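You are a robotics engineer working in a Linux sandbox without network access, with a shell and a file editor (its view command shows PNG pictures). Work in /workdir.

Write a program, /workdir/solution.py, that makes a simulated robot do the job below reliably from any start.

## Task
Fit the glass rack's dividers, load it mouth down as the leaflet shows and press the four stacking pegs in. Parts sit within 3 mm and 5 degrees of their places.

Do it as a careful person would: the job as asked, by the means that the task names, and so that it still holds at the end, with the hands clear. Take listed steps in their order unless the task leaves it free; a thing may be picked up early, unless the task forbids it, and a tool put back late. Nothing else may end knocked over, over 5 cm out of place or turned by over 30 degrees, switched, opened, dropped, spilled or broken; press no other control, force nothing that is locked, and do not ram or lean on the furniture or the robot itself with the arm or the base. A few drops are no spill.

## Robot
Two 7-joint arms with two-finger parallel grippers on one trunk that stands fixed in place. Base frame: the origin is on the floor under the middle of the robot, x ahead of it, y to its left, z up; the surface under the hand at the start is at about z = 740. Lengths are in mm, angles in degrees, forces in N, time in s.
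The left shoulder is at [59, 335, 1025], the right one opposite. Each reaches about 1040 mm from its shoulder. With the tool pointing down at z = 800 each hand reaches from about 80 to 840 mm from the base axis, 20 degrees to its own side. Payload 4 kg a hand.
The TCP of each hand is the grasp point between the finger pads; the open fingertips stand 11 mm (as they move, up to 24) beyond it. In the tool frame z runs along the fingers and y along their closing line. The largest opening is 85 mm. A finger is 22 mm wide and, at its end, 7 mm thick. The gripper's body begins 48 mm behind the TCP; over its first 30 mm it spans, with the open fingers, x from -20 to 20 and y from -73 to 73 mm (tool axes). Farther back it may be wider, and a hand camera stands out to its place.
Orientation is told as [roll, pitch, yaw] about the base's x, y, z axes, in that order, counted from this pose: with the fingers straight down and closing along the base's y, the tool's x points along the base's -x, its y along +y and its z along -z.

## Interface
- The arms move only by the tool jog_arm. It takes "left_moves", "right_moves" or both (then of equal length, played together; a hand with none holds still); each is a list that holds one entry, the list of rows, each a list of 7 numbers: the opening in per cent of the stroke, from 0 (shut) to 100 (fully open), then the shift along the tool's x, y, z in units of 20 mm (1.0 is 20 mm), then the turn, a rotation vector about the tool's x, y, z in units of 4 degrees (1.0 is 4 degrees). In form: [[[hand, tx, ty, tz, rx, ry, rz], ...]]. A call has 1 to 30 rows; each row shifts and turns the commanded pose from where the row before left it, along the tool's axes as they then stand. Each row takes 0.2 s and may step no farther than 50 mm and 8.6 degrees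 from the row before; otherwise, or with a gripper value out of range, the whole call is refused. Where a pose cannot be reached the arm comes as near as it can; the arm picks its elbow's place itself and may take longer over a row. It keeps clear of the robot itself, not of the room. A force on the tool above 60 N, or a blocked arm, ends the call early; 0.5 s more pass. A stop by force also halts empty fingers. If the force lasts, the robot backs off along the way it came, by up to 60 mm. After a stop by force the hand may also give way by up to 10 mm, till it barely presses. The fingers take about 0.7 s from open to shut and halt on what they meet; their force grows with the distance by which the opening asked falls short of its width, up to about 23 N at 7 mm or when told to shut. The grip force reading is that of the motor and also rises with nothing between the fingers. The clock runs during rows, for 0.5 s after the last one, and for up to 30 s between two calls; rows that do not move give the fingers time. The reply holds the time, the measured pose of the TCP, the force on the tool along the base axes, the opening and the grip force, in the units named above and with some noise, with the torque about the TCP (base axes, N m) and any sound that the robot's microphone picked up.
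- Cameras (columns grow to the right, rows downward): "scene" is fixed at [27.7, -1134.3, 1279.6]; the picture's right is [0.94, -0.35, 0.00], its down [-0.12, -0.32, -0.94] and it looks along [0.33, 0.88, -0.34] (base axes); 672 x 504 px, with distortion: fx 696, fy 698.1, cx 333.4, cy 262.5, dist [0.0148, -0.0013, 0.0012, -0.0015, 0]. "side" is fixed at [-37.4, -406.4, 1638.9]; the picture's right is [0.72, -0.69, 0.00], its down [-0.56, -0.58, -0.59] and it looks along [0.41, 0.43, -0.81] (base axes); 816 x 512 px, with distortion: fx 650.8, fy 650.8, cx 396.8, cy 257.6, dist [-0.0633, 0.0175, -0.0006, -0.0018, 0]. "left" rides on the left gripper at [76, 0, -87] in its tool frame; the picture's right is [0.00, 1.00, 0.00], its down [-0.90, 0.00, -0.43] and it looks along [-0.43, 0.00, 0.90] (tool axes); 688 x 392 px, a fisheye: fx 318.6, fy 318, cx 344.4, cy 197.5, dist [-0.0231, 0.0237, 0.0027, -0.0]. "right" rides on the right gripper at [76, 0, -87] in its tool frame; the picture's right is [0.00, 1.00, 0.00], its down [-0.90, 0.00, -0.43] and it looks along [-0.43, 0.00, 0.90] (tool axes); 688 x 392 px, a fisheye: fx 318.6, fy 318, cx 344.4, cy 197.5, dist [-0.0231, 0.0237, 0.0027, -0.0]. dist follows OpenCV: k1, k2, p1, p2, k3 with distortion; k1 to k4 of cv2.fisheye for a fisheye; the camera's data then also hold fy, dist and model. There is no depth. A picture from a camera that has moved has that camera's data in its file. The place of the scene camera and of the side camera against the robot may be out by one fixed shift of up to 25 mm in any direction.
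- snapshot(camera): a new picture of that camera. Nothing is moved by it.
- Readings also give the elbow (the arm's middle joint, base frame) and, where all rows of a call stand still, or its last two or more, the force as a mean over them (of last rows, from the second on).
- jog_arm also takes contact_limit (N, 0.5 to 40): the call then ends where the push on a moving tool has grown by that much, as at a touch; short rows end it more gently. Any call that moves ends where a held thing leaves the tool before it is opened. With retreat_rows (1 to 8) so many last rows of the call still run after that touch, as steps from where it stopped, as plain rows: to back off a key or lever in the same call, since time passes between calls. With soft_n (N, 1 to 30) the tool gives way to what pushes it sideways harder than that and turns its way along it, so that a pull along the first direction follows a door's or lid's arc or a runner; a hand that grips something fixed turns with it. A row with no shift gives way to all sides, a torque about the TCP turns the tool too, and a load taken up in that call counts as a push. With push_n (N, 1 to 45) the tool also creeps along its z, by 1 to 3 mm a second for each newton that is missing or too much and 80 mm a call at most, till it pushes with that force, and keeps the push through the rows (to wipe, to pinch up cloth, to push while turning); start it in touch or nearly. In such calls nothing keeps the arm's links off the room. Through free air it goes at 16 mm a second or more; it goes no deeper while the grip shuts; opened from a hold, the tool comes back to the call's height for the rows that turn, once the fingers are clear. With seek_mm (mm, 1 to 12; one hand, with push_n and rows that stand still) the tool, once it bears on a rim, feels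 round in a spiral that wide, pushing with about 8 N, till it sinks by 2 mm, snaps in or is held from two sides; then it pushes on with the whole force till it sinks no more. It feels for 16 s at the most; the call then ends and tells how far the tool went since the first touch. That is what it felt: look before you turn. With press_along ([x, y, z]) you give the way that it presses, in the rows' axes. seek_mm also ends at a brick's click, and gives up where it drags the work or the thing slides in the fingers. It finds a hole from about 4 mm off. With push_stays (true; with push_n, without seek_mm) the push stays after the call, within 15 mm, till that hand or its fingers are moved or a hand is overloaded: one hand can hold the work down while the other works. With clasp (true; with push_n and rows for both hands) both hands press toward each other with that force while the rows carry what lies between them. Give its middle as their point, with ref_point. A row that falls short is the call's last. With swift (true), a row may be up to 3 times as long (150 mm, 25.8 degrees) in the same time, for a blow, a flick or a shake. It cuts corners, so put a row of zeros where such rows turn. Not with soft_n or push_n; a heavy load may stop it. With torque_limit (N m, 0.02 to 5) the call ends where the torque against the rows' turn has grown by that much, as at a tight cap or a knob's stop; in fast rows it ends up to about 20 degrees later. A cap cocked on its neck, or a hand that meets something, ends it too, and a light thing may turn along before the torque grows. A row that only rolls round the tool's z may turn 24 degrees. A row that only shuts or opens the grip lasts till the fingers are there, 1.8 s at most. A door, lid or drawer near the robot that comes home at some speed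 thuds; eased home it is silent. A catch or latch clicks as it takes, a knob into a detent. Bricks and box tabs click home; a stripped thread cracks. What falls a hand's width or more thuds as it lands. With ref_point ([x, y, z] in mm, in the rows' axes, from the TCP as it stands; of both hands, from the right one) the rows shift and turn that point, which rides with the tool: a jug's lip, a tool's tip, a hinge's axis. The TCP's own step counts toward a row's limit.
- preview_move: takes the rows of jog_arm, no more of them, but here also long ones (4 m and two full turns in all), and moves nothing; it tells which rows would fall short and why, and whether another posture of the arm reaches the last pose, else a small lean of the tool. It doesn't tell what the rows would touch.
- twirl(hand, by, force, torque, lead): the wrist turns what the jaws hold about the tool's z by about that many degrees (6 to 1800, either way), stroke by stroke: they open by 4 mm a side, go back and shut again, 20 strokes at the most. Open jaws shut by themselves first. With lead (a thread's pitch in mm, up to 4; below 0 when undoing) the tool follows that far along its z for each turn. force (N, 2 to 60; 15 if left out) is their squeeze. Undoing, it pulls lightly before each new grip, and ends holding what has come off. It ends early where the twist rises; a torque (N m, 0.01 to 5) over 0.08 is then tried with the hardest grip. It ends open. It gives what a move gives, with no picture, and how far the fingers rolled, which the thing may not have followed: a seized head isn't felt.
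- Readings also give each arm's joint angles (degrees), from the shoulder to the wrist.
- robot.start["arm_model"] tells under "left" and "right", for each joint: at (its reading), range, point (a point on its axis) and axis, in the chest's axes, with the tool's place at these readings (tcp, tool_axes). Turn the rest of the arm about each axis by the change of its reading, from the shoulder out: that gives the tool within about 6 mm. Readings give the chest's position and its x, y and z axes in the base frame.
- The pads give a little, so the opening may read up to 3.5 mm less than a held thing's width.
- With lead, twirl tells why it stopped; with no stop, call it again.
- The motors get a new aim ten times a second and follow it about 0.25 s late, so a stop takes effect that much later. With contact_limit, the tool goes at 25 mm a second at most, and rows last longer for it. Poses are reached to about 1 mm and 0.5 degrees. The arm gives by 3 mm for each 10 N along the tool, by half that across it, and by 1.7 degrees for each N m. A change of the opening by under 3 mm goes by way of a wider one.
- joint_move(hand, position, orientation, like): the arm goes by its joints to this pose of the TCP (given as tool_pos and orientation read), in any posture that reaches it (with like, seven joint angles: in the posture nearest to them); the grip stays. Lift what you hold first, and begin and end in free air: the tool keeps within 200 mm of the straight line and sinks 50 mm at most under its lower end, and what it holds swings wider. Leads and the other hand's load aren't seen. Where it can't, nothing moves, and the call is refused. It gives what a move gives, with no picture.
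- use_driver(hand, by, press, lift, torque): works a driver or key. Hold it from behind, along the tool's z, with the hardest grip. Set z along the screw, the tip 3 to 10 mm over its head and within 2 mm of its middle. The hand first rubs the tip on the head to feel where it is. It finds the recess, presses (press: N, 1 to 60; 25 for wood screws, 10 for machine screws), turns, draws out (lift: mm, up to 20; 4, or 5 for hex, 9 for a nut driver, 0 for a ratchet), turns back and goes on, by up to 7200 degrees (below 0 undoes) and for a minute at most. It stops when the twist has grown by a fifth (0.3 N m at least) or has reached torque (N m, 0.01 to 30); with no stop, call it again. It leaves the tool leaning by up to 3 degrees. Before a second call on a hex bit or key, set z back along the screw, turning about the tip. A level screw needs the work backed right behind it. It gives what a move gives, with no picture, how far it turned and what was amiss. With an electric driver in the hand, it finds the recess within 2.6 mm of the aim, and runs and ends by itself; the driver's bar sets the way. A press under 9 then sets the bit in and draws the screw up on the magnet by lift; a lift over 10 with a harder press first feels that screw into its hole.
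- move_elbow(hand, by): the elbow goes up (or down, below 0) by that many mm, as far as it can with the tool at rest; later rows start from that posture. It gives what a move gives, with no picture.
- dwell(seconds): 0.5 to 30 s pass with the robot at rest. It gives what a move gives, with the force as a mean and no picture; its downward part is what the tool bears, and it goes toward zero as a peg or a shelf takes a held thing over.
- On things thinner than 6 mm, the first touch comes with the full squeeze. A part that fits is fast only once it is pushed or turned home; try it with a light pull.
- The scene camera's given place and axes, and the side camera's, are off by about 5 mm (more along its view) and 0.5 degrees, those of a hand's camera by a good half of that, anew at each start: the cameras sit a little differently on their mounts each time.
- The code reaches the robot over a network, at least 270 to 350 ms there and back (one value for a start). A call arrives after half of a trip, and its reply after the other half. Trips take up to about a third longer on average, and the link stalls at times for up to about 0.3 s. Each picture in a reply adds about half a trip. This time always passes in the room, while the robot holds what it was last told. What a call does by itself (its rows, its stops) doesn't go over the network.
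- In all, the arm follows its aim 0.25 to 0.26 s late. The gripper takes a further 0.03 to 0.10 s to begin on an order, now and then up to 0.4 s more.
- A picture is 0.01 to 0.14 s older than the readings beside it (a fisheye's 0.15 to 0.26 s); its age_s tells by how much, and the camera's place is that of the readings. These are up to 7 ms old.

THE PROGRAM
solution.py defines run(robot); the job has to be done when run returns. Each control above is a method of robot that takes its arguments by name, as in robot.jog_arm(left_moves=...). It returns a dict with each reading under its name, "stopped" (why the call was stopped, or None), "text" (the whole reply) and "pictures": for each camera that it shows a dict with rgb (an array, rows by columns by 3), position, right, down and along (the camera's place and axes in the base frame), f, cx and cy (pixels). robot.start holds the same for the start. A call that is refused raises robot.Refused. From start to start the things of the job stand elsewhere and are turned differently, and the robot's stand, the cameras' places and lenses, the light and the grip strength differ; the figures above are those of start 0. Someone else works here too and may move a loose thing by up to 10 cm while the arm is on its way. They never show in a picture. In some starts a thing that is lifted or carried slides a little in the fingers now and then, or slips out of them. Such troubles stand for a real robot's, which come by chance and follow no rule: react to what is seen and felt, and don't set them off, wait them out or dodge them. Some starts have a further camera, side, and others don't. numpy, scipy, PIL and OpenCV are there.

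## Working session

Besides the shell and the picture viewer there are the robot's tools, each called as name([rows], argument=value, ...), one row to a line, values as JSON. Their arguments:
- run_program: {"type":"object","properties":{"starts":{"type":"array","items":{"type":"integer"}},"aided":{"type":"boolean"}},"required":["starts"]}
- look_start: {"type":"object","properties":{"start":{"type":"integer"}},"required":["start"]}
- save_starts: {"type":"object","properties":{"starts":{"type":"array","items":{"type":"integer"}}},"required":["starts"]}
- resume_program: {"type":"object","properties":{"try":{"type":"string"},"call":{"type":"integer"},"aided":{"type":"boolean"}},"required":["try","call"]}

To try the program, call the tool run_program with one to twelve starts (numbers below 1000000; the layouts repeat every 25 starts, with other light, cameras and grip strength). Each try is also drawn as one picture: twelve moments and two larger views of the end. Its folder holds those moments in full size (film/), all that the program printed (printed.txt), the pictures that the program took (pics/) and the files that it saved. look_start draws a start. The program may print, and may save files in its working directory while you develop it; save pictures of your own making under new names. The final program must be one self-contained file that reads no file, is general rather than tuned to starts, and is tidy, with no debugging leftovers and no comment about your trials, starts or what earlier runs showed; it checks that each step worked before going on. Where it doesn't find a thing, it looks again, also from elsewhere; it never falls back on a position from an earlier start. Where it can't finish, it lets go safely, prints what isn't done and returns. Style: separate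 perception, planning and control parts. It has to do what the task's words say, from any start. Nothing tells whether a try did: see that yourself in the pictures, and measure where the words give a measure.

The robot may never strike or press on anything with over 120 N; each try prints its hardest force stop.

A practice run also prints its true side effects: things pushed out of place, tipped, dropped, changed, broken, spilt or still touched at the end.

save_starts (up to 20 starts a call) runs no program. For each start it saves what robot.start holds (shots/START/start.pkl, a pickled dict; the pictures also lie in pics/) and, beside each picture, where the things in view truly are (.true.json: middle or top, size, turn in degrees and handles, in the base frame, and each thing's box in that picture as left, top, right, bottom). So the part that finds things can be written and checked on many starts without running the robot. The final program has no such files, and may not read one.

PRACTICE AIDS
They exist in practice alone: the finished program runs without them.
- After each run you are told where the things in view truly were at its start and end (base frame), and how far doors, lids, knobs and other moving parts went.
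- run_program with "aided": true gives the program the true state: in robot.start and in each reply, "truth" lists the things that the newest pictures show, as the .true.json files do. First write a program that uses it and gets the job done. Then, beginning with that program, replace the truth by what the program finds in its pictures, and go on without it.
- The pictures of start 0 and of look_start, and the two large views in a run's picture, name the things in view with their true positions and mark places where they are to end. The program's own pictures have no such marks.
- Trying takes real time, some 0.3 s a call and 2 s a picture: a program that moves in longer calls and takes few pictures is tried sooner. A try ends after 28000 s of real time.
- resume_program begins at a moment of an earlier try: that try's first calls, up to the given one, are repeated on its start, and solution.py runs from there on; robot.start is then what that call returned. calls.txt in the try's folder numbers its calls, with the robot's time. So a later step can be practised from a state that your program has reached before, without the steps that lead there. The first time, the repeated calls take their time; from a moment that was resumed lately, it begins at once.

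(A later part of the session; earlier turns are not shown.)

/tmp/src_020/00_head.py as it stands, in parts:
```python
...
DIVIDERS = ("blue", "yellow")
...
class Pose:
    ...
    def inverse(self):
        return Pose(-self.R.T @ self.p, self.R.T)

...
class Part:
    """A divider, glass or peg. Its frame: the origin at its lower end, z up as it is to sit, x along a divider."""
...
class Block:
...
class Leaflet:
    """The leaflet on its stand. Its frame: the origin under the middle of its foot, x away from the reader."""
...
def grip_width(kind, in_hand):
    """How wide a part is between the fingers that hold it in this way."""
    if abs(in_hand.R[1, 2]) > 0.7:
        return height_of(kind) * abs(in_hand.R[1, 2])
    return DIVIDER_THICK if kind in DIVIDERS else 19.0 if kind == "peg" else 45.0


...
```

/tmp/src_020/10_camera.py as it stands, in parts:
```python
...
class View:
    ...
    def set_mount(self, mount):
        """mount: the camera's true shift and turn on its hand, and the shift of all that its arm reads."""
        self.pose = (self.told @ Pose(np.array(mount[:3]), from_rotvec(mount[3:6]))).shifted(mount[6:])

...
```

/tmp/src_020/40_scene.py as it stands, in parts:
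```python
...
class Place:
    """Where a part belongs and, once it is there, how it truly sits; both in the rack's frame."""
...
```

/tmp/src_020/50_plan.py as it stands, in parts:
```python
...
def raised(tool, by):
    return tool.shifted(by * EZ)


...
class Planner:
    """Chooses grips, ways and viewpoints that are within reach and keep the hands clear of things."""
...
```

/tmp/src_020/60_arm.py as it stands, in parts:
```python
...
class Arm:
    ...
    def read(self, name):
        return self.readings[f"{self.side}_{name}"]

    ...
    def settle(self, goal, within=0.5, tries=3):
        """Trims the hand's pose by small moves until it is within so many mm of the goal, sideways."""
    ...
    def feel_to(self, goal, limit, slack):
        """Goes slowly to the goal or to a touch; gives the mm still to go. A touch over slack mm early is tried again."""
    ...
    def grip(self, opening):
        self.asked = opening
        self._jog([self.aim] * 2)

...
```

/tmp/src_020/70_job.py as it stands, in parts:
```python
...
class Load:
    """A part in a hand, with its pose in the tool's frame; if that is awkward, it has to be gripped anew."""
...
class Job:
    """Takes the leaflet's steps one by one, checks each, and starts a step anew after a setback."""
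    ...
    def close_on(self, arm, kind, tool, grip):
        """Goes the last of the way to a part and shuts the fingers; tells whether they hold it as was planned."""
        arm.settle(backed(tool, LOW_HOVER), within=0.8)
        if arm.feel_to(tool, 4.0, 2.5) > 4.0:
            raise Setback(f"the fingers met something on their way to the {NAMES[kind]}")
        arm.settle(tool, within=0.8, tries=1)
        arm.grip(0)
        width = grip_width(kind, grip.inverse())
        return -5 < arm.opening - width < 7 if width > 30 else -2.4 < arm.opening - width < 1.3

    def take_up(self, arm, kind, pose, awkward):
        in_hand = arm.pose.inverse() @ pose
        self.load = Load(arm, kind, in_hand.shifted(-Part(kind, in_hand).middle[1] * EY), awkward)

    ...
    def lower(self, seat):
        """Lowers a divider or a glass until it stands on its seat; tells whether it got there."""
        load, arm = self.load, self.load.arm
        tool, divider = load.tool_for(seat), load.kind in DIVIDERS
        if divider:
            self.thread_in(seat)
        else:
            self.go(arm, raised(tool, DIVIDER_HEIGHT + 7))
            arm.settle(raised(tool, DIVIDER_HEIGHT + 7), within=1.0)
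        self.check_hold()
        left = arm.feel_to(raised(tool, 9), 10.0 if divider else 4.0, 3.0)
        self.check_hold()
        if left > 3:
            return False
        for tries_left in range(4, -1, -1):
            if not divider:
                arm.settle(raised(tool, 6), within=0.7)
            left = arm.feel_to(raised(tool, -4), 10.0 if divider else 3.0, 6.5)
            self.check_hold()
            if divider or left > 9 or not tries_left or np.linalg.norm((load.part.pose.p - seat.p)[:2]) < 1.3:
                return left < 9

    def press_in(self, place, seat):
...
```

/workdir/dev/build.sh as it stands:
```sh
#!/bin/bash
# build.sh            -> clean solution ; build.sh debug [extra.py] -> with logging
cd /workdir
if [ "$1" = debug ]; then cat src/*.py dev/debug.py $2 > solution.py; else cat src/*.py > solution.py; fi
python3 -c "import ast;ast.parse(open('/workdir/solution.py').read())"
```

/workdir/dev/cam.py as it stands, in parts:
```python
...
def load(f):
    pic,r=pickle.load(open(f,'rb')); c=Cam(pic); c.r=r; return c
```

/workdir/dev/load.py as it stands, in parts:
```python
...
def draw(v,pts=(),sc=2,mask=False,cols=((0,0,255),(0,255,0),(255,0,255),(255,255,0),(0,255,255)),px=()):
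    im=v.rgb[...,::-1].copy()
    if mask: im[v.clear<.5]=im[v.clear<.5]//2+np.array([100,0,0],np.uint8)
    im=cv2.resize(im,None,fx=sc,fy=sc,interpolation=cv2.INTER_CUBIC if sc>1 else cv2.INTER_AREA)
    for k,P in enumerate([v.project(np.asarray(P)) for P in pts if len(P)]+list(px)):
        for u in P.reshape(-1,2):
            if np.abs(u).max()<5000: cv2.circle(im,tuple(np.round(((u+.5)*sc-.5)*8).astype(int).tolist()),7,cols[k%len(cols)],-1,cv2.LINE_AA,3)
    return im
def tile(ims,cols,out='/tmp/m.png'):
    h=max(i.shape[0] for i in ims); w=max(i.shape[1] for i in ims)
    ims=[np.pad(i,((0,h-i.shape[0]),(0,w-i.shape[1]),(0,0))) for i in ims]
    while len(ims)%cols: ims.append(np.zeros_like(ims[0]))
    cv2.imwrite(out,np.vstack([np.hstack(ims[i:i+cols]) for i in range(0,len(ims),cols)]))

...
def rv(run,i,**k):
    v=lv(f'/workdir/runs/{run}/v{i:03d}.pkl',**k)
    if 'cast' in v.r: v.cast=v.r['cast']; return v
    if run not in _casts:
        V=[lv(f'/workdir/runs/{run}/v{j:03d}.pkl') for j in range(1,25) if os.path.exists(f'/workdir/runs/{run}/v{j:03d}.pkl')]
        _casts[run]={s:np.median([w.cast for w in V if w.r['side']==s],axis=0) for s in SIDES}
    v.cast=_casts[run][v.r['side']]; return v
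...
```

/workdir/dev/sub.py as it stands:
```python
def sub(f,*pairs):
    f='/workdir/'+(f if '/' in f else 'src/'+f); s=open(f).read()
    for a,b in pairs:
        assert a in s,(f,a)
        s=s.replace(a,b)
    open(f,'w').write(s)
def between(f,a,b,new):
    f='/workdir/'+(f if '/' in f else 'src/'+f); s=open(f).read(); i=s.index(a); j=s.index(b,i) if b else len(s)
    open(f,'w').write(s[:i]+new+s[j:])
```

```bash
cd /workdir && sed -n 154,216p runs/021_start14/log.txt | cut -c1-230; cat dev/load.py
```

```text
!! TUMBLED blue [615.8 209.5 768.5] ax[-51.   2.  86.] x[  -4. -100.    0.] fit 0.86 (1.9s)
!! EXAMINED [615.8 209.5 768.5] t31 f0.86 (2.7s)
  recheck y[0.2 0.2 0.1]:0.84 y[0.3 0.1 0.1]:0.92 p[ 0.3  0.2 -0. ]:0.87 b[-0. -0. -0.]:0.86 (1.2s)
     #166 r t319.7 n15 [ 359.8 -325.1  987.5] e [-0.2 -0.3 -1. ] [ 48.  -3. -31.] F [ 0.4 -0.6 -0.6] w 85.3    
PLAN left blue at [615.8 209.5 768.5] tilt 31 cost 120.1 skew 0 open 24 tool [600.1 126.8 790.3] [ 14.5 -30.3  92.1] end [ 433.2 -122.5  797.9] [15.  -0.1 89.8] (6.5s)
     #169 l t325.1 n18 [555.3 104.8 865.2] e [ 0.2 -0.6 -0. ] [ 14. -30.  92.] F [ 0.2 -0.3 -0.1] w 24.6    
     look v045 left [555.3 104.8 865.2] call 170
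  recheck y[ 0.8  1.6 -0.6]:0.90 b[1.  0.1 0. ]:0.97 (0.4s)
     #171 l t327.5 n3 [579.3 116.6 823.9] e [ 0.5 -0.4 -0.7] [ 14. -31.  92.] F [ 1.  -0.5 -0.2] w 24.6    
     look v046 left [579.3 116.6 823.9] call 172
     #173 l t331.0 n10 [600.2 127.4 790.5] e [ 0.2  0.4 -0.1] [ 14. -31.  92.] F [-0.4  0.2 -0.6] w 24.6  {'contact_limit': 4.0}  
     #174 l t332.6 n2 [600.6 126.9 790.1] e [ 0.5 -0.3 -0.5] [ 14. -31.  92.] F [ 0.  -0.6  0.3] w 2.7    
HELD blue w 2.7 in hand [-66.8  -0.   71.4] ax[-26   0 -97] yaw0.1 (7.1s)
     #177 l t338.6 n20 [ 432.7 -122.3  868.5] e [-0.7  0.1 -1.2] [15. -0. 90.] F [ 0.1 -0.3 -0.6] w 2.7    
     look v047 left [ 432.7 -122.3  868.5] call 178
     look v048 right [ 359.8 -325.1  987.4] call 179
  rack [467.1 -40.4] -0.18 share 0.84 (0.0s)
  INHAND blue [-67.4  -0.   71.4] ax[-26   0 -97] yaw0.2 fit 0.47 (0.4s)
  slid 0.7 (0.5s)
     #180 l t341.4 n2 [ 433.3 -124.1  857.2] e [-0.8 -0.2 -1.2] [19.  0. 90.] F [ 0.1 -0.3 -0.6] w 2.7    
     #181 l t342.7 n2 [ 435.1 -123.7  858.6] e [ 0.5  0.1 -0.6] [18. -0. 90.] F [-0.4 -0.5 -0.3] w 2.7    
     #182 l t344.0 n2 [ 434.3 -124.7  858.5] e [ 0.5 -0.7 -0.3] [18.  0. 90.] F [-0.8  0.2 -0.2] w 2.7    
     #183 l t347.6 n14 [ 434.5 -123.9  834.5] e [0.4 0.  0.9] [15. -0. 90.] F [ 0.1 -2.8  0. ] w 2.7  {'contact_limit': 10.0}  
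     #184 l t349.9 n7 [ 434.  -123.9  808.5] e [0.1 0.  2.4] [15. -0. 90.] F [-1.   1.8  5.5] w 2.7  {'contact_limit': 10.0}  
     #185 l t351.3 n4 [ 433.9 -123.7  808.1] e [-0.1  0.2 16.8] [15. -0. 90.] F [-0.6 -0.7  0.1] w 2.7  {'contact_limit': 10.0} stopped in row 3 (left hand): the force on the tool changed by as much as was asked; the commanded pos
     #186 l t354.6 n12 [ 434.1 -123.7  895. ] e [0.  0.2 0.4] [15.  0. 90.] F [ 0.5  1.2 -1. ] w 2.7    
     look v049 left [ 434.1 -123.7  895. ] call 187
     look v050 right [ 359.8 -325.1  987.5] call 188
  rack [466.8 -42.1] -0.11 share 0.85 (0.0s)
  INHAND blue [-67.4  -0.1  72.3] ax[-27   0 -96] yaw0.3 fit 0.50 (0.4s)
  slid 1.8 (0.6s)
!! SETBACK in put_in : the blue divider met something on its way in
     #190 l t362.7 n26 [ 441.8  435.7 1031.3] e [-3.2 -0.3  1.3] [0. 0. 0.] F [ 0.5 -0.7 -0.3] w 2.7    
     #192 r t366.9 n15 [ 445.6 -464.  1030. ] e [ 0.6  0.  -0. ] [ 0. -0.  0.] F [-0.1  0.7  0.1] w 85.3    
!! untwist right -> [ 445.6 -463.8 1029.7] [-67.  36. -81.  91.  36.  84. 164.] (0.0s)
     #196 r t373.6 n19 [ 337.4 -327.9  974.1] e [-0.4 -0.3 -0.2] [ 56.  -2. -55.] F [-0.6  0.6  0.5] w 85.3    
     #198 l t380.0 n26 [ 433.9 -126.2  870.7] e [0. 0. 1.] [15. -0. 90.] F [ 0.3 -0.3  0.4] w 2.7    
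     look v051 left [ 433.9 -126.2  870.7] call 199
     look v052 right [ 337.4 -327.9  974.1] call 200
  rack [466.7 -42. ] -0.10 share 0.88 (0.0s)
  INHAND blue [-65.7  -0.   74.9] ax[-30   0 -95] yaw0.2 fit 0.40 (0.4s)
  slid 6.2 (0.5s)
     #201 l t382.9 n2 [ 434.8 -127.6  858.8] e [ 1.  -0.6  0.1] [21.  0. 90.] F [-1.1 -1.  -0.1] w 2.7    
     #202 l t384.1 n2 [ 434.2 -127.1  859.4] e [ 1.  -0.5  0.8] [21.  0. 90.] F [-0.2  0.1 -0.4] w 2.7    
     #203 l t387.8 n14 [ 434.7 -127.7  834.2] e [ 0.9 -0.8  0.2] [17.  0. 90.] F [-0.3 -1.   0.5] w 2.7  {'contact_limit': 10.0}  
     #204 l t390.0 n7 [ 433.4 -126.5  811.1] e [ 0.1 -0.   4.3] [17. -0. 90.] F [-1.9  1.2  7.3] w 2.7  {'contact_limit': 10.0}  
     #205 l t391.6 n2 [ 434.1 -126.5  809.9] e [0.4 0.4 7.2] [17. -0. 90.] F [-0.8 -1.1  0.9] w 2.7  {'contact_limit': 10.0} stopped in row 2 (left hand): the force on the tool changed by as much as was asked; the commanded pose n
     #206 l t393.1 n5 [ 434.1 -126.5  809.8] e [ 0.3  0.4 15.8] [17. -0. 90.] F [ 0.4 -0.7 -0.5] w 2.7  {'contact_limit': 10.0} stopped in row 3 (left hand): the force on the tool changed by as much as was asked; the commanded pos
     #207 l t396.4 n12 [ 434.5 -127.7  895.2] e [ 0.7 -0.8  0.2] [18. -0. 90.] F [ 0.4  0.7 -0.3] w 2.7    
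     look v053 left [ 434.5 -127.7  895.2] call 208
     look v054 right [ 337.4 -327.9  974.1] call 209
  rack [465.9 -43.7] 0.10 share 0.89 (0.0s)
  INHAND blue [-66.    0.1  75. ] ax[-30   0 -95] yaw0.3 fit 0.33 (0.4s)
  slid 0.6 (0.5s)
!! SETBACK in put_in : the blue divider met something on its way in
     #211 l t404.5 n26 [ 445.4  434.8 1031.1] e [ 0.4 -0.6  1.1] [0. 0. 0.] F [-0.4 -0.1 -0.7] w 2.7    
     #213 r t409.5 n19 [ 444.9 -465.2 1030.1] e [-0.1 -0.6  0.1] [ 0. -0. -0.] F [-0.3 -0.5 -0.4] w 85.3    
!! untwist right -> [ 444.9 -465.2 1030. ] [-67.  37. -82.  91.  37.  84. 163.] (0.0s)
!! untwist left -> [ 444.8  435.7 1029.8] [-64.  36. -82.  92.  36.  84. 159.] (0.0s)
!! SETBACK in put_in : the blue divider cannot be put in as it is held
!! untwist right -> [ 444.9 -465.2 1030. ] [-67.  37. -82.  91.  36.  84. 163.] (0.0s)
!! untwist right -> [ 444.9 -465.1 1030. ] [-67.  36. -81.  91.  36.  84. 164.] (0.0s)
!! HANDOVERS 0 [] (0.1s)
import glob,pickle,sys,os,time,json
for _f in sorted(glob.glob('/workdir/src/*.py')): exec(compile(open(_f).read(),_f,'exec'))
np.set_printoptions(suppress=True,linewidth=170,precision=2)
Z6=np.zeros(9)
def rp(r,side): return Pose(np.array(r[side+'_tool_pos'],float),Rotation.from_euler('xyz',r[side+'_orientation'],degrees=True).as_matrix()@TOOL_DOWN)
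CAL=pickle.load(open('/workdir/dev/cal007.pkl','rb'))
def v7(s,i): return lv(f'/workdir/runs/007_start{s}/v{i:03d}.pkl',mount=CAL[s,'left' if 2<=i<=10 else 'right'])
def lv(f,side='left',mount=None,w=None):
    pic,r=pickle.load(open(f,'rb'))
    if isinstance(pic['rgb'],bytes):
        pic['rgb']=cv2.imdecode(np.frombuffer(pic['rgb'],np.uint8),1)[...,::-1]; side=r['side']
        if mount is None: mount=r['mount']
    if mount is None: mount=Z6
    mount=np.r_[mount,np.zeros(9-len(mount))]; T=rp(r,side).shifted(mount[6:]); w=r.get(side+'_grip_width',85) if w is None else w
    v=None
    if 'other_mount' in r:
        A=Arm(None,side,r); B=Arm(None,'left' if side=='right' else 'right',r); A.other=B; A.mount=mount; B.mount=r['other_mount']; v=A.view(pic)
    v=v or View(pic,[T.apply(p) for p in finger_parts(w)],mount); v.tool=T; v.r=r; return v
def sv(s):
    d=pickle.load(open(f'/workdir/shots/{s}/start.pkl','rb')); return [View(d['pictures'][c],[rp(d,c).apply(p) for p in finger_parts(85)],Z6) for c in ('left','right')]
def draw(v,pts=(),sc=2,mask=False,cols=((0,0,255),(0,255,0),(255,0,255),(255,255,0),(0,255,255)),px=()):
    im=v.rgb[...,::-1].copy()
    if mask: im[v.clear<.5]=im[v.clear<.5]//2+np.array([100,0,0],np.uint8)
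    im=cv2.resize(im,None,fx=sc,fy=sc,interpolation=cv2.INTER_CUBIC if sc>1 else cv2.INTER_AREA)
    for k,P in enumerate([v.project(np.asarray(P)) for P in pts if len(P)]+list(px)):
        for u in P.reshape(-1,2):
            if np.abs(u).max()<5000: cv2.circle(im,tuple(np.round(((u+.5)*sc-.5)*8).astype(int).tolist()),7,cols[k%len(cols)],-1,cv2.LINE_AA,3)
    return im
def tile(ims,cols,out='/tmp/m.png'):
    h=max(i.shape[0] for i in ims); w=max(i.shape[1] for i in ims)
    ims=[np.pad(i,((0,h-i.shape[0]),(0,w-i.shape[1]),(0,0))) for i in ims]
    while len(ims)%cols: ims.append(np.zeros_like(ims[0]))
    cv2.imwrite(out,np.vstack([np.hstack(ims[i:i+cols]) for i in range(0,len(ims),cols)]))

def pe(v,part):
    p,t,o,rim,vis=part_edges(part,v.pose.p); return p[vis]
def crop(v,im,sc,P,m=25):
    u=v.project(np.asarray(P).reshape(-1,3)); a=np.maximum(u.min(0)-m,0); b=u.max(0)+m
    return im[int(a[1]*sc):int(b[1]*sc),int(a[0]*sc):int(b[0]*sc)]

_casts={}
def rv(run,i,**k):
    v=lv(f'/workdir/runs/{run}/v{i:03d}.pkl',**k)
    if 'cast' in v.r: v.cast=v.r['cast']; return v
    if run not in _casts:
        V=[lv(f'/workdir/runs/{run}/v{j:03d}.pkl') for j in range(1,25) if os.path.exists(f'/workdir/runs/{run}/v{j:03d}.pkl')]
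        _casts[run]={s:np.median([w.cast for w in V if w.r['side']==s],axis=0) for s in SIDES}
    v.cast=_casts[run][v.r['side']]; return v
def scene_of(v):
    d=v.r['scene']; T=lambda t: None if t is None else Pose(*t); sc=Scene()
    sc.rack=T(d['rack']); sc.leaflet=d['leaflet'] and Leaflet(T(d['leaflet']))
    sc.places=[Place(k,T(a),T(b)) for k,a,b in d['places']]; sc.loose=[Part(k,T(a)) for k,a in d['loose']]
    sc.fittings=[Block(T(a),h) for a,h in d.get('fittings',[])]; sc.trays=[T(t) for t in d.get('trays',[])]
    sc.load=d['load'] and (d['load'][0],d['load'][1],T(d['load'][2])); return sc
def ov(v,sc=1,scene=None):
    S=scene or scene_of(v); P=[pe(v,p) for p in S.things()]
    return draw(v,[np.vstack(P)[::2] if P else []],sc=sc)
def survey_views(run,idx=range(3,19)):
    v24=rv(run,24); mts={v24.r['side']:v24.r['mount'],('left' if v24.r['side']=='right' else 'right'):v24.r['other_mount']}
    return [rv(run,i,mount=mts[rv(run,i).r['side']]) for i in idx], scene_of(rv(run,19))
def ortho(v,frame,half,sc=2):
    a,b=np.meshgrid(np.arange(-half[0],half[0],1/sc),np.arange(-half[1],half[1],1/sc))
    return v.sample(v.rgb,v.project(frame.apply(np.stack([a,b,0*a],-1))))[...,::-1].copy()
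```

```bash
cd /workdir && sed -n '120,132p;178,192p;240,262p;309,330p' runs/021_start1/log.txt | cut -c1-230
```

```text
!! TUMBLED blue [656.4 282.8 758. ] ax[90. -1. 44.] x[  2. 100.  -0.] fit 0.84 (1.7s)
!! EXAMINED [656.4 282.8 758. ] t64 f0.84 (2.6s)
  recheck y[0.4 0.2 0.1]:0.85 y[ 1.  -0.3  0.8]:0.84 p[0.2 0.  0.1]:0.92 b[0. 0. 0.]:0.84 (0.4s)
     #132 r t223.5 n14 [ 445.  -449.6 1030. ] e [ 0.   0.4 -0. ] [ 0.  0. -0.] F [ 0.  -0.1  0.3] w 85.3    
RELAY PLAN left blue at [656.4 282.8 758. ] tilt 64 cost 145.1 skew 0 open 73 tool [652.4 193.9 770.2] [ -0.3 -12.4  89.1] end None None (7.0s)
     #135 l t229.6 n22 [633.1 194.7 857.8] e [ 0.   0.3 -0.2] [ -0. -12.  89.] F [ 0.4  0.  -0.1] w 73.5    
     look v036 left [633.1 194.7 857.8] call 136
  recheck y[ 0.1  0.2 -0.3]:0.96 b[0.1 0.3 0.1]:0.94 (0.1s)
!! SETBACK in fetch : the blue divider or its neighbours are not where they were
     #137 l t231.9 n4 [633.4 195.1 900.3] e [0.3 0.4 0.3] [ -0. -12.  89.] F [ 0.1 -0.3 -0.6] w 73.5    
     #139 l t236.8 n18 [ 444.6  450.1 1029.7] e [-0.4  0.1 -0.3] [-0.  0.  0.] F [-0.5 -0.8  0.5] w 73.5    
!! untwist left -> [ 444.5  450.2 1029.9] [-64.  30. -72.  92.  29.  80. 168.] (0.0s)
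!! untwist right -> [ 445.1 -449.7 1029.9] [-64.  32. -75.  92.  31.  81. 166.] (0.0s)
!! EXAMINED [656.2 282.8 758.4] t63 f0.89 (2.7s)
  recheck y[ 0.2 -0.1  0.2]:0.88 y[ 0.2  0.1 -0. ]:0.87 p[ 0.7 -0.  -0.1]:0.89 b[-0.  0.  0.]:0.90 (0.4s)
RELAY PLAN left blue at [656.2 282.8 758.4] tilt 63 cost 140.1 skew 0 open 73 tool [652.1 193.9 770.6] [ -0.4 -12.8 269.2] end None None (7.1s)
     #193 l t371.3 n12 [632.7 194.7 859.1] e [0.6 0.2 0.8] [ -0. -13. 269.] F [-0.3 -0.3 -1. ] w 74.0    
     look v045 left [632.7 194.7 859.1] call 194
  recheck  (0.0s)
     #195 l t373.5 n3 [642.6 195.3 811.1] e [-0.2  1.1 -0.4] [ -0. -13. 269.] F [ 0.5  0.4 -0.4] w 74.0    
     look v046 left [642.6 195.3 811.1] call 196
     #197 l t375.5 n2 [643.7 194.3 811.6] e [ 0.5  0.4 -0. ] [ -0. -13. 269.] F [0.3 1.1 0.9] w 74.0    
     #198 l t378.4 n10 [652.  193.4 770.1] e [ 0.1 -0.8 -0.3] [  0. -13. 269.] F [ 0.4  0.3 -0.2] w 74.0  {'contact_limit': 4.0}  
     #199 l t379.7 n2 [652.1 194.6 770. ] e [-0.1 -0.3 -0.6] [ -0. -12. 269.] F [-0.5 -0.4 -0.5] w 74.0    
     #200 l t382.1 n2 [658.3 194.1 783.8] e [ 6.1 -0.7 13.5] [ -0. -13. 269.] F [ 2.7 -0.3 14.8] w 28.9    
!! SETBACK in fetch : the fingers did not close on the blue divider
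     #201 l t384.6 n2 [659.4 194.2 787.1] e [ 7.2 -0.6 16.8] [ -0. -13. 269.] F [ 0.2  0.3 -0.4] w 38.9    
     #202 l t386.7 n6 [652.1 194.8 861.1] e [ -7.3   0.6 -16. ] [ -0. -13. 269.] F [ 0.4 -0.3 -1. ] w 38.9    
!! EXAMINED [655.9 279.5 758. ] t64 f0.97 (2.5s)
  recheck y[-0.2  0.   0. ]:0.75 y[-0.2 -0.1 -0. ]:0.90 p[ 0.   0.4 -0.1]:0.92 b[0. 0. 0.]:0.97 (0.4s)
RELAY PLAN left blue at [655.9 279.5 758. ] tilt 64 cost 162.5 skew 0 open 73 tool [651.9 199.6 770.1] [ -0.4 -12.4  89. ] end None None (6.6s)
     #257 l t515.9 n12 [632.1 200.8 857.9] e [-0.4  0.7 -0.1] [ -0. -13.  89.] F [ 0.2 -0.1  0.5] w 73.2    
     look v055 left [632.1 200.8 857.9] call 258
  recheck y[ 0.3 -0.7 -0.5]:0.99 b[ 0.1 -0.   0. ]:0.94 (0.1s)
     #259 l t518.0 n3 [642.8 199.4 810.6] e [-0.5 -0.4 -0.6] [ -0. -12.  89.] F [-0.5  0.  -0.7] w 73.2    
     look v056 left [642.8 199.4 810.6] call 260
     #261 l t519.9 n2 [643.7 200.4 812.2] e [-0.1  0.2  0.2] [ -0. -12.  89.] F [ 1.   0.3 -0.3] w 73.2    
     #262 l t522.8 n10 [652.8 199.3 771.2] e [ 0.7 -0.2  0.8] [ -0. -11.  89.] F [ 0.5 -0.7 -0.2] w 73.2  {'contact_limit': 4.0}  
     #263 l t524.9 n2 [656.7 198.7 783.2] e [ 4.3 -0.7 12.5] [ -1. -12.  89.] F [ 2.   0.6 15.9] w 30.5    
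!! SETBACK in fetch : the fingers did not close on the blue divider
     #264 l t527.3 n2 [656.9 198.7 782.7] e [ 4.5 -0.7 12. ] [ -1. -12.  89.] F [-0.4  0.2 -0.5] w 40.2    
     #265 l t529.3 n6 [653.7 198.6 860.8] e [ -3.2  -0.1 -11.9] [ -0. -12.  89.] F [ 0.3  0.3 -0.5] w 40.2    
     #266 l t530.6 n2 [656.4 199.4 872.9] e [-0.5  0.7  0.2] [ -1. -12.  88.] F [ 1.1  0.2 -0.2] w 40.2    
     #268 l t535.3 n17 [ 444.6  451.9 1029.1] e [-0.4  1.9 -0.9] [ 0.  0. -0.] F [ 0.3  1.  -1. ] w 40.2    
!! untwist left -> [ 444.7  450.4 1030.3] [-66.  39. -86.  91.  39.  86. 159.] (0.0s)
!! untwist right -> [ 444.9 -450.  1030. ] [-64.  32. -75.  92.  31.  81. 166.] (0.0s)
RELAY PLAN left blue at [656.  279.5 758.2] tilt 64 cost 154.9 skew 0 open 73 tool [651.9 194.  771.2] [  6.6 -11.8  89.8] end None None (3.6s)
     #273 l t546.2 n18 [634.4 183.5 858.9] e [ 1.  -0.3  0.3] [  7. -12.  90.] F [ 0.  -0.3 -0.5] w 73.4    
     look v057 left [634.4 183.5 858.9] call 274
  recheck y[-0.5  0.9  0. ]:0.91 b[ 0.6 -0.7  0.1]:0.77 (0.1s)
!! SETBACK in fetch : the blue divider or its neighbours are not where they were
!! EXAMINED [655.6 283.3 757.9] t63 f0.92 (2.8s)
  recheck y[-0.1 -0.1  0. ]:0.80 y[-0.1  0.  -0.1]:0.86 p[-0.1  0.  -0.2]:0.93 b[-0.  0. -0.]:0.93 (0.4s)
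RELAY PLAN left blue at [655.6 283.3 757.9] tilt 63 cost 189.2 skew 0 open 69 tool [654.3 192.3 766.3] [  6.9   1.2 269. ] end None None (7.3s)
     #328 l t672.0 n30 [651.6 206.2 871.7] e [ 0.  -0.5  0.2] [  4.  -2. 200.] F [-0.4  0.5  0.4] w 69.3    
     #329 l t675.7 n14 [656.6 181.7 856. ] e [0.4 0.1 0.4] [  7.   1. 269.] F [ 0.   0.4 -0.6] w 69.3    
     look v066 left [656.6 181.7 856. ] call 330
  recheck  (0.0s)
     #331 l t677.9 n3 [655.1 188.  807.6] e [-0.1  0.7 -0.4] [  7.   1. 269.] F [ 0.2 -0.6 -0.3] w 69.3    
     look v067 left [655.1 188.  807.6] call 332
     #333 l t681.5 n10 [654.2 192.3 766.5] e [-0.   0.1  0.1] [  7.   1. 269.] F [-0.2  0.   0.3] w 69.3  {'contact_limit': 4.0}  
     #334 l t683.3 n2 [657.  191.6 778.5] e [ 2.8 -0.7 12.1] [  7.   1. 269.] F [-1.   0.2 16.6] w 30.3    
!! SETBACK in fetch : the fingers did not close on the blue divider
     #335 l t686.1 n2 [656.8 191.9 782.7] e [ 2.6 -0.4 16.3] [  7.   1. 268.] F [0.1 0.1 0.3] w 40.3    
     #336 l t688.1 n6 [653.5 191.9 857. ] e [ -3.3   0.  -15.7] [  7.   1. 269.] F [ 0.8  0.5 -0.8] w 40.3    
     #337 l t689.5 n2 [656.8 192.2 873.2] e [0.  0.3 0.5] [  6.   1. 268.] F [0.1 0.3 0.2] w 40.3    
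     #339 l t696.8 n30 [ 464.4  426.6 1015.8] e [0.1 0.  0.1] [ 0. -0. 24.] F [-0.1  0.4  0.4] w 40.3    
     #340 l t699.2 n8 [ 445.   449.6 1029.4] e [ 0.  -0.4 -0.6] [-0.  0.  0.] F [ 0.1  0.  -1. ] w 40.3    
END 1
```

```bash
cd /workdir && cat > /tmp/a.py <<'E'
exec(open('dev/load.py').read())
ims=[draw(rv('021_start1',i),sc=1) for i in (33,34,35,56)]+[draw(rv('021_start14',i),sc=1) for i in (46,47,48,54)]
tile(ims,2)
E
python3 /tmp/a.py
```

```text
(no output)
```

View /tmp/m.png

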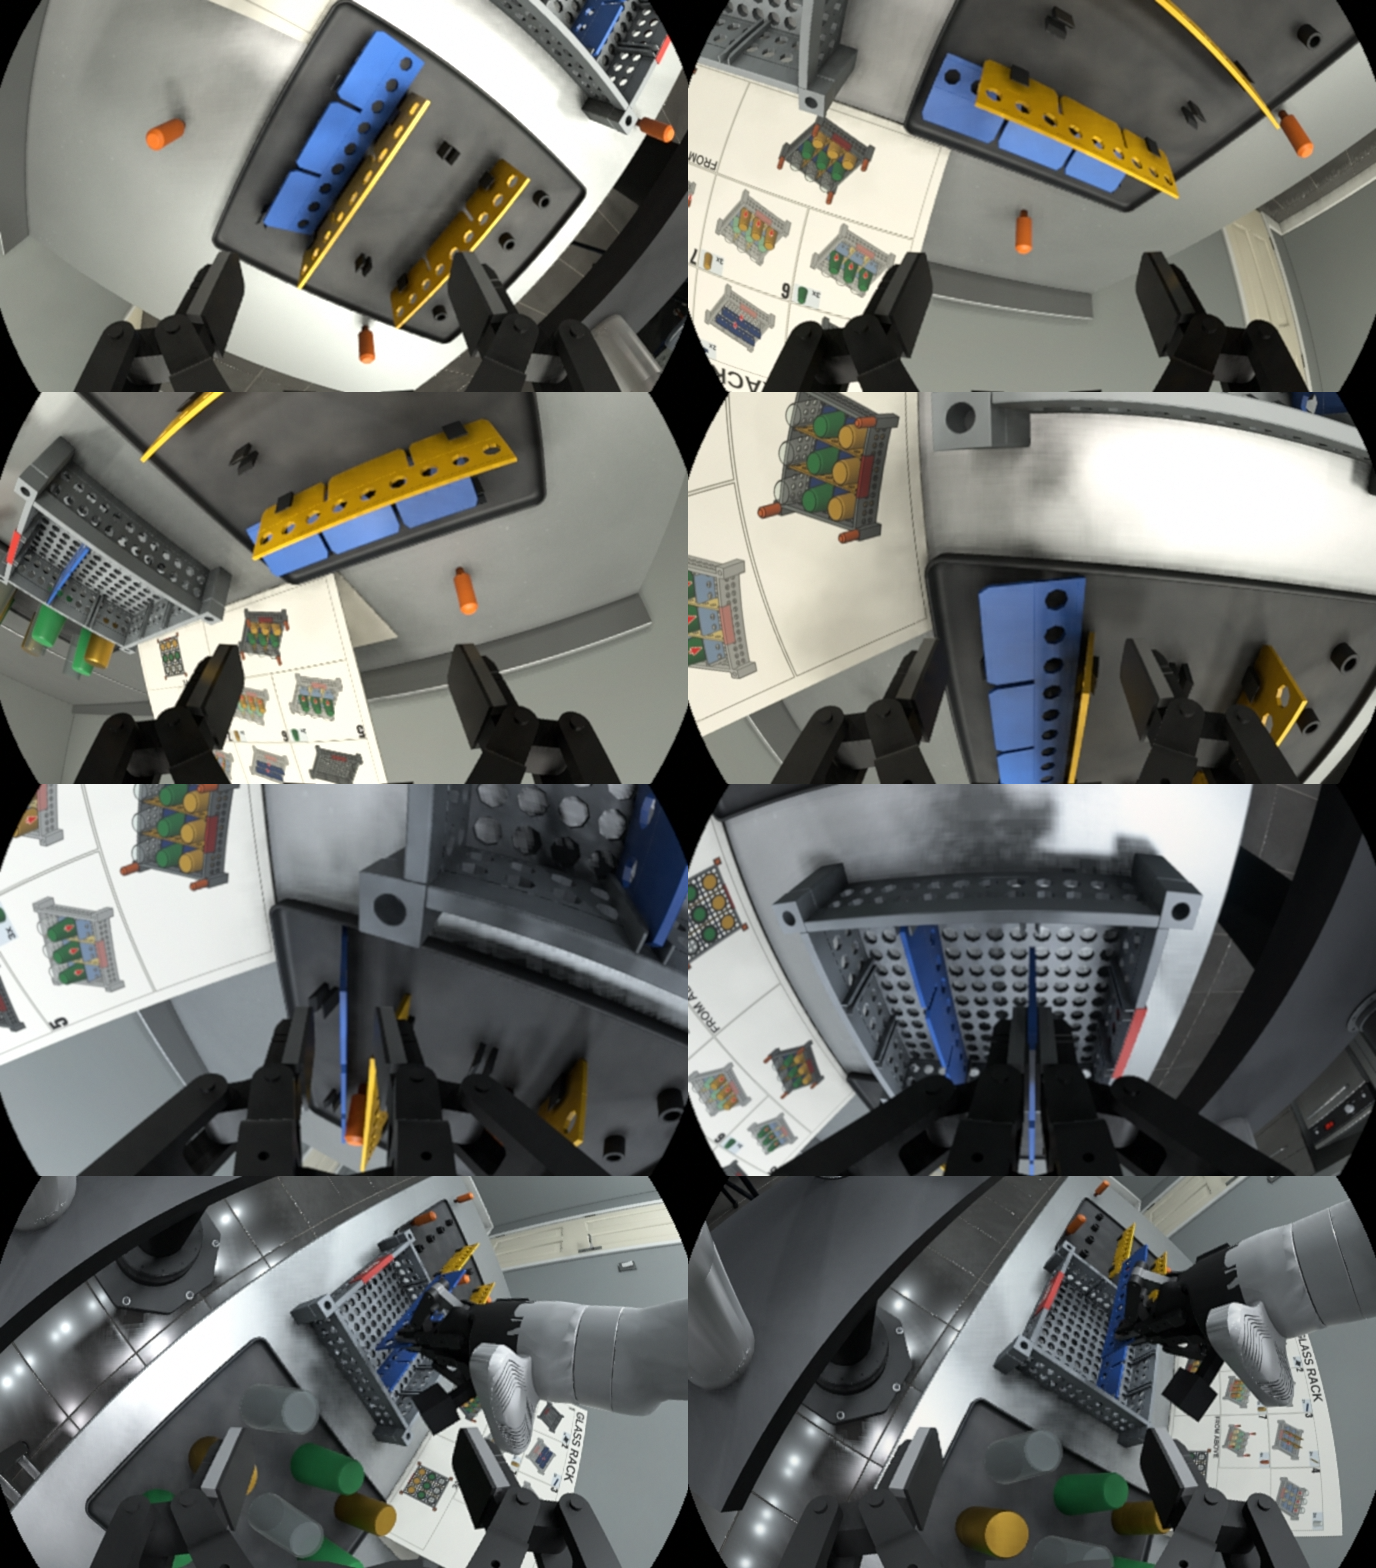

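```bash
cd /workdir && ls dev; grep -n "GUIDE" src/*.py | cut -c1-200; cat src/40_scene.py; sed -n 185,200p runs/021_start1/calls.txt | cut -c1-150
```

```text
build.sh
cal007.pkl
cam.py
debug.py
drift.py
drops.py
e1.py
e2.py
e3.py
e4.py
e5.py
e6.py
e7.py
ev.sh
hem.py
lib0.py
load.py
mont.py
plot.py
rk.py
sub.py
src/00_head.py:37:GUIDE = 33.0
src/20_rack.py:13:            if abs(abs(s) - GUIDE) > 8:
src/40_scene.py:40:    places = [Place("blue", level_pose(x, 0, RACK_FLOOR, 90)) for x in (GUIDE, -GUIDE)]
src/40_scene.py:41:    places += [Place("yellow", level_pose(0, y, RACK_FLOOR, 0)) for y in (GUIDE, -GUIDE)]


# ---- What is known of the scene

SEARCH_ORDER = ("green", "brass", "blue", "yellow", "peg", "clear")


@dataclass(eq=False)
class Place:
    """Where a part belongs and, once it is there, how it truly sits; both in the rack's frame."""
    kind: str
    pose: Pose
    filled: Pose = None
    pressed: bool = False

    def error(self, part):
        """How far a part is off the place: sideways and upward in mm, and its turn in degrees."""
        shift = part.middle - Part(self.kind, self.pose).middle
        twist = wrap(part.pose.yaw - self.pose.yaw, 180) if self.kind in DIVIDERS else 0.0
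        return np.hypot(*shift[:2]), shift[2], np.hypot(part.tilt, twist)

    def holds(self, part):
        aside, up, turned = self.error(part)
        if self.kind == "peg":
            return self.pressed and part.fit > FAINT_FIT and aside < 3 and up < 4.5 and turned < 6
        return part.fit > FAINT_FIT and aside < 2.4 and up < 2.6 and turned < 3.5

    def stands_proud(self, part):
        aside, up, turned = self.error(part)
        entered = part.fit > FAINT_FIT and aside < 4 and turned < 12
        return entered and (self.kind == "peg" or (self.kind in DIVIDERS and up > 1))

    @property
    def done(self):
        return bool(self.filled) and self.holds(Part(self.kind, self.filled, 1.0))


def rack_places(plan):
    """All places in the order of the leaflet's steps."""
    places = [Place("blue", level_pose(x, 0, RACK_FLOOR, 90)) for x in (GUIDE, -GUIDE)]
    places += [Place("yellow", level_pose(0, y, RACK_FLOOR, 0)) for y in (GUIDE, -GUIDE)]
    places += [Place(kind, level_pose(*cell, RACK_FLOOR, 0)) for kind in GLASSES for cell in plan if plan[cell] == kind]
    return places + [Place("peg", level_pose(x, y, RACK_TOP - PIN, 0)) for x in (POST, -POST) for y in (POST, -POST)]


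class Scene:
    """The rack, the leaflet and the parts, kept up to date from the pictures."""

    def __init__(self):
        self.rack = None
        self.leaflet = None
        self.trays = []
        self.fittings = []
        self.places = []
        self.loose = []
        self.mirages = []

    def seated(self, but=None):
        return [Part(place.kind, self.rack @ place.filled) for place in self.places if place.filled and place is not but]

    def things(self, but=None):
        return [part for part in self.loose if part is not but] + self.seated(but)

    def obstacles(self, but=None):
        return (self.things(but) + (rack_blocks(self.rack) if self.rack else [])
                + ([self.leaflet] if self.leaflet else []))

    def missing(self, kind):
        return COUNT[kind] - sum(part.kind == kind for part in self.things())

    def floor(self, points):
        """The height of the table, or of the tray or the rack's floor on it, under these points."""
        height = np.full(np.shape(points)[:-1], TABLE)
        for pose, half, thickness in [(tray, TRAY_HALF, TRAY) for tray in self.trays] + [(self.rack, RACK_INNER, RACK_FLOOR)]:
            height = np.where(np.all(np.abs(pose.local(points)[..., :2]) < half, axis=-1), TABLE + thickness, height)
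        return height

    def find_trays(self, views):
        """Finds the trays round the dividers and the glasses that are known; the blue dividers tell the way round."""
        feet = {kind: [part.pose.p for part in self.loose if part.kind == kind] for kind in COUNT}
        self.trays, self.fittings = [], []
        if feet["blue"] and feet["yellow"]:
            blue, yellow = (np.mean(feet[kind], axis=0) for kind in DIVIDERS)
            row = level_pose(*(blue + yellow)[:2] / 2, TABLE, heading(blue - yellow))
            self.trays.append(find_tray(views, [row @ level_pose(-np.mean(TRAY_SLOTS), 0, 0, 0)]))
            self.fittings += tray_blocks(self.trays[-1], fitted=True)
        if feet["green"] and feet["brass"]:
            x, y, _ = np.median(feet["green"] + feet["brass"], axis=0)
            yaw = self.trays[0].yaw if self.trays else 0
            self.trays.append(find_tray(views, [level_pose(x, y, TABLE, yaw + more) for more in (0, 90)]))
            self.fittings += tray_blocks(self.trays[-1], fitted=False)

    def over_rack(self, point, margin=0.0):
        return np.abs(self.rack.local(point)[:2]).max() < RACK_OUTER + margin

    def follow_rack(self, views, hiding=()):
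        """Finds the rack where it was, or else wherever it has been moved to; tells whether it did."""
        def fitted(rack, reaches):
            carried = [Part(place.kind, rack @ place.filled) for place in self.places if place.filled]
            return fit_rack(views, rack, self.loose + carried + list(hiding), reaches)

        rack, share = fitted(self.rack, (3, 2, 2))
        if share < SURE_RACK_FIT:
            moved = [fitted(guess, (9, 6, 4, 2.5, 2)) for guess in (self.rack, search_known_rack(views, self.rack))]
            rack, share = max([(rack, share + 0.03), *moved], key=lambda fit: fit[1])
        if share > RACK_FIT:
            self.rack = rack
        return share > RACK_FIT

    def refit(self, views, part):
        return refit(views, part, self.floor, self.obstacles(but=part))

    def has_room(self, part):
        inner = part.middle + 0.6 * (part.surface() - part.middle)
        if part.kind in GLASSES and part.tilt < 10:
            inner = inner[inner[:, 2] > part.middle[2] - 1]
        spots = [(thing.kind, thing.middle) for thing in self.things()] + self.mirages
        return (clearance(self.obstacles(), inner) > -1.0
                and all(kind != part.kind or np.linalg.norm(spot - part.middle) > 10 for kind, spot in spots))

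    def admit(self, views, found):
        """Takes up the found parts that fit well; one too many of a kind has to fit clearly better than another."""
        for part in sorted(found, key=lambda p: -p.fit):
            known = [each for each in self.loose if each.kind == part.kind]
            rival = min(known, key=lambda p: p.fit) if known and self.missing(part.kind) <= 0 else None
            if (rival or self.missing(part.kind) > 0) and self.has_room(part):
                part = self.refit(views, part)
                if part.fit > max(GOOD_FIT, rival.fit + 0.1 if rival else 0):
                    self.loose = [each for each in self.loose if each is not rival] + [part]

    def discover(self, views, kind, centre, reach):
        """Looks near the centre for parts of a kind that stand or lie, unless all of them are surely known."""
        if self.missing(kind) <= 0 and all(part.fit > DOUBTFUL_FIT for part in self.loose if part.kind == kind):
            return
        taken = self.obstacles()
        found = find_standing(views, kind, centre, reach, self.floor, taken)
        if kind == "peg" or (kind in GLASSES and np.max(reach) < 260
                             and sum(p.fit > SURE_FIT and self.has_room(p) for p in found) < self.missing(kind)):
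            found += find_lying(views, kind, centre, reach, self.floor, taken)
        self.admit(views, found)

    def examine(self, views, kind, centre):
        """Looks for a part at the centre that may have come to rest in any pose."""
        taken = self.obstacles()
        tumbled = find_tumbled(views, kind, centre, taken)
        tumbled.fit -= 0.08
        level = find_standing(views, kind, centre, 50.0, self.floor, taken)
        self.admit(views, [self.refit(views, part) for part in level] + [tumbled])

    def recheck(self, views, centre, reach):
        """Looks whether the loose parts near the centre are still there, and where those that aren't have gone."""
        for part in list(self.loose):
            if part.distance(centre) > reach or not in_sight(views, part, self.obstacles(but=part)):
                continue
            seen = self.refit(views, part)
            if seen.fit > GOOD_FIT:
                part.pose, part.fit = seen.pose, seen.fit
            else:
                self.loose.remove(part)
        for kind in SEARCH_ORDER:
            self.discover(views, kind, centre, reach + 20)

    def measure(self, views, place):
        """The part that sits at a place as the views show it, in the rack's frame."""
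        guess = Part(place.kind, self.rack @ (place.filled or place.pose))
        spread = (1, 1, 1.5, 0.3, 0.7, 0.7) if place.kind in DIVIDERS else (4, 4, 1, 0.7, 0.7, 0)
        if place.kind == "peg":
            spread = (0.7, 0.7, 4, 1.5, 1.5, 0)
        others = self.obstacles(but=place)
        part = max((fit_part(views, guess, spread, Pose(guess.middle, guess.pose.R), others, reaches)
                    for reaches in ((3, 2.5, 2), (10, 6, 4, 2.5, 2))), key=lambda p: p.fit)
        return Part(part.kind, self.rack.inverse() @ part.pose, part.fit)
185 348.8 s jog_arm
186 349.2 s snapshot
187 350.0 s preview_move
188 356.9 s jog_arm
189 360.1 s jog_arm
190 360.5 s snapshot
191 367.6 s preview_move
192 368.0 s preview_move
193 371.3 s jog_arm
194 371.8 s snapshot
195 373.5 s jog_arm
196 373.9 s snapshot
197 375.5 s jog_arm
198 378.4 s jog_arm
199 379.7 s jog_arm
200 382.1 s jog_arm
```

```bash
cd /workdir && cat > dev/resume.py <<'E'
# python3 dev/resume.py RUN VIEW [more places to fill]  -> /tmp/res.py ; prints the call to resume from
import sys,pickle,re,base64,numpy as np,os,glob
run,i=sys.argv[1],int(sys.argv[2]); more=int(sys.argv[3]) if len(sys.argv)>3 else 1
ld=lambda j:pickle.load(open(f'/workdir/runs/{run}/v{j:03d}.pkl','rb'))[1]
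m=ld(i); other='left' if m['side']=='right' else 'right'
casts={}
for j in range(1,i+1): q=ld(j); casts[q['side']]=q['cast']
model=pickle.load(open('/workdir/shots/0/start.pkl','rb'))['arm_model']
blob=base64.b64encode(pickle.dumps(dict(scene=m['scene'],mounts={m['side']:m['mount'],other:m['other_mount']},casts=casts,model=model))).decode()
open('/tmp/res.py','w').write('''
import base64 as _b64
_S=_pk.loads(_b64.b64decode(%r)); _MORE=%d
_pi=Planner.__init__
Planner.__init__=lambda s,sc,st:_pi(s,sc,{'arm_model':_S['model'],**st})
def _survey(self):
    d=_S['scene']; T=lambda t: None if t is None else Pose(*t); sc=self.scene
    sc.rack=T(d['rack']); sc.leaflet=Leaflet(T(d['leaflet']))
    sc.places=[Place(k,T(a),T(b),b is not None) for k,a,b in d['places']]; sc.loose=[Part(k,T(a),0.9) for k,a in d['loose']]
    sc.fittings=[Block(T(a),h) for a,h in d['fittings']]; sc.trays=[T(t) for t in d['trays']]
    for s,a in self.arms.items(): a.set_mount(_S['mounts'][s]); a.casts=[_S['casts'][s]]*9
    if d['load']: a=self.arms[d['load'][0]]; a.asked=0; self.load=Load(a,d['load'][1],T(d['load'][2]),False)
    _S['stop']=sum(bool(p.filled) for p in sc.places)+_MORE
    return True
Job.survey=_survey
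_fn=Job.fill_next
class _Done(Exception): pass
def _fn2(self):
    if sum(bool(p.filled) for p in self.scene.places)>=_S['stop']: raise _Done
    return _fn(self)
Job.fill_next=_fn2
_do=Job.do
def _do2(self):
    try: _do(self)
    except _Done: pass
Job.do=_do2
'''%(blob,more))
calls=[l.split() for l in open(f'/workdir/runs/{run}/calls.txt')]
snaps=[int(c[0]) for c in calls if c[-1]=='snapshot']
n_own=len(glob.glob(f'/workdir/runs/{run}/v*.pkl'))
print('resume at call',snaps[len(snaps)-n_own+i-1],'loose',[(k,a[0].round()) for k,a in m['scene']['loose'] if k in sys.argv[4:]])
E
cat > /tmp/e.py <<'E'
exec(open('dev/sub.py').read())
sub('70_job.py',
('''        arm.settle(tool, within=0.8, tries=1)
        arm.grip(0)
        width = grip_width(kind, grip.inverse())
''','''        width = grip_width(kind, grip.inverse())
        arm.settle(tool, within=0.8, tries=1)
        if kind in DIVIDERS and width > 30:
            arm.feel_to(raised(tool, -4), 3.0, 9.0)
        arm.grip(0)
'''),
('''        if left > 3:
            return False
''','''        if left > (11 if divider else 3):
            return False
'''),
('''                return left < 9
''','''                return left < (24 if divider else 9)
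'''))
E
python3 /tmp/e.py; python3 dev/resume.py 021_start1 45 1 blue; dev/build.sh debug /tmp/res.py
```

```text
resume at call 194 loose [('blue', array([632., 283., 746.]))]
```

resume_program(try="021_start1", call=194)

```text
start 1: the program ran to its end; ended at 641 s after 127 calls; force stops 0; side effects: none; picture: runs/022_start1/film.png
truly, at the start (base frame, mm): glass rack middle [560.0, 0.0, 770.0], turned -90.0 degrees; blue divider middle [681.0, 310.0, 771.0], turned -91.0 degrees; yellow divider middle [626.0, 311.0, 771.0], turned -91.0 degrees; blue divider middle [571.0, 312.0, 771.0], turned -91.0 degrees; yellow divider middle [516.0, 313.0, 771.0], turned -91.0 degrees; brass measure middle [647.0, -197.0, 782.0], turned 89.0 degrees; brass measure middle [545.0, -361.0, 782.0], turned 89.0 degrees; brass measure middle [446.0, -276.0, 782.0], turned 89.0 degrees; green beaker middle [646.0, -280.0, 785.0], turned 89.0 degrees; green beaker middle [547.0, -195.0, 785.0], turned 89.0 degrees; green beaker middle [445.0, -359.0, 785.0], turned 89.0 degrees; tasting glass middle [447.0, -193.0, 788.0], turned 89.0 degrees; tasting glass middle [546.0, -278.0, 788.0], turned 89.0 degrees; tasting glass middle [645.0, -363.0, 788.0], turned 89.0 degrees; stacking peg middle [796.0, 342.0, 767.0], turned 168.0 degrees; stacking peg middle [510.0, 476.0, 767.0], turned -174.0 degrees
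truly, at the end (base frame, mm): glass rack middle [560.0, 0.0, 770.0], turned -90.0 degrees; blue divider middle [593.0, 2.0, 773.0], turned -90.0 degrees; yellow divider middle [626.0, 311.0, 771.0], turned -91.0 degrees; blue divider middle [526.0, -1.0, 773.0], turned -90.0 degrees; yellow divider middle [516.0, 313.0, 771.0], turned -91.0 degrees; brass measure middle [647.0, -197.0, 782.0], turned 89.0 degrees; brass measure middle [545.0, -361.0, 782.0], turned 89.0 degrees; brass measure middle [446.0, -276.0, 782.0], turned 89.0 degrees; green beaker middle [646.0, -280.0, 785.0], turned 89.0 degrees; green beaker middle [547.0, -195.0, 785.0], turned 89.0 degrees; green beaker middle [445.0, -359.0, 785.0], turned 89.0 degrees; tasting glass middle [447.0, -193.0, 788.0], turned 89.0 degrees; tasting glass middle [546.0, -278.0, 788.0], turned 89.0 degrees; tasting glass middle [645.0, -363.0, 788.0], turned 89.0 degrees; stacking peg middle [796.0, 342.0, 767.0], turned 168.0 degrees; stacking peg middle [510.0, 476.0, 767.0], turned -174.0 degrees
Not done: 2 of 2 of the kind 'yellow divider' not seen in place.
Not done: 3 of 3 of the kind 'tasting glass' not seen in place.
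Not done: 3 of 3 of the kind 'green beaker' not seen in place.
Not done: 3 of 3 of the kind 'brass measure' not seen in place.
Not done: 4 of 4 of the kind 'stacking peg' not seen in place.
```

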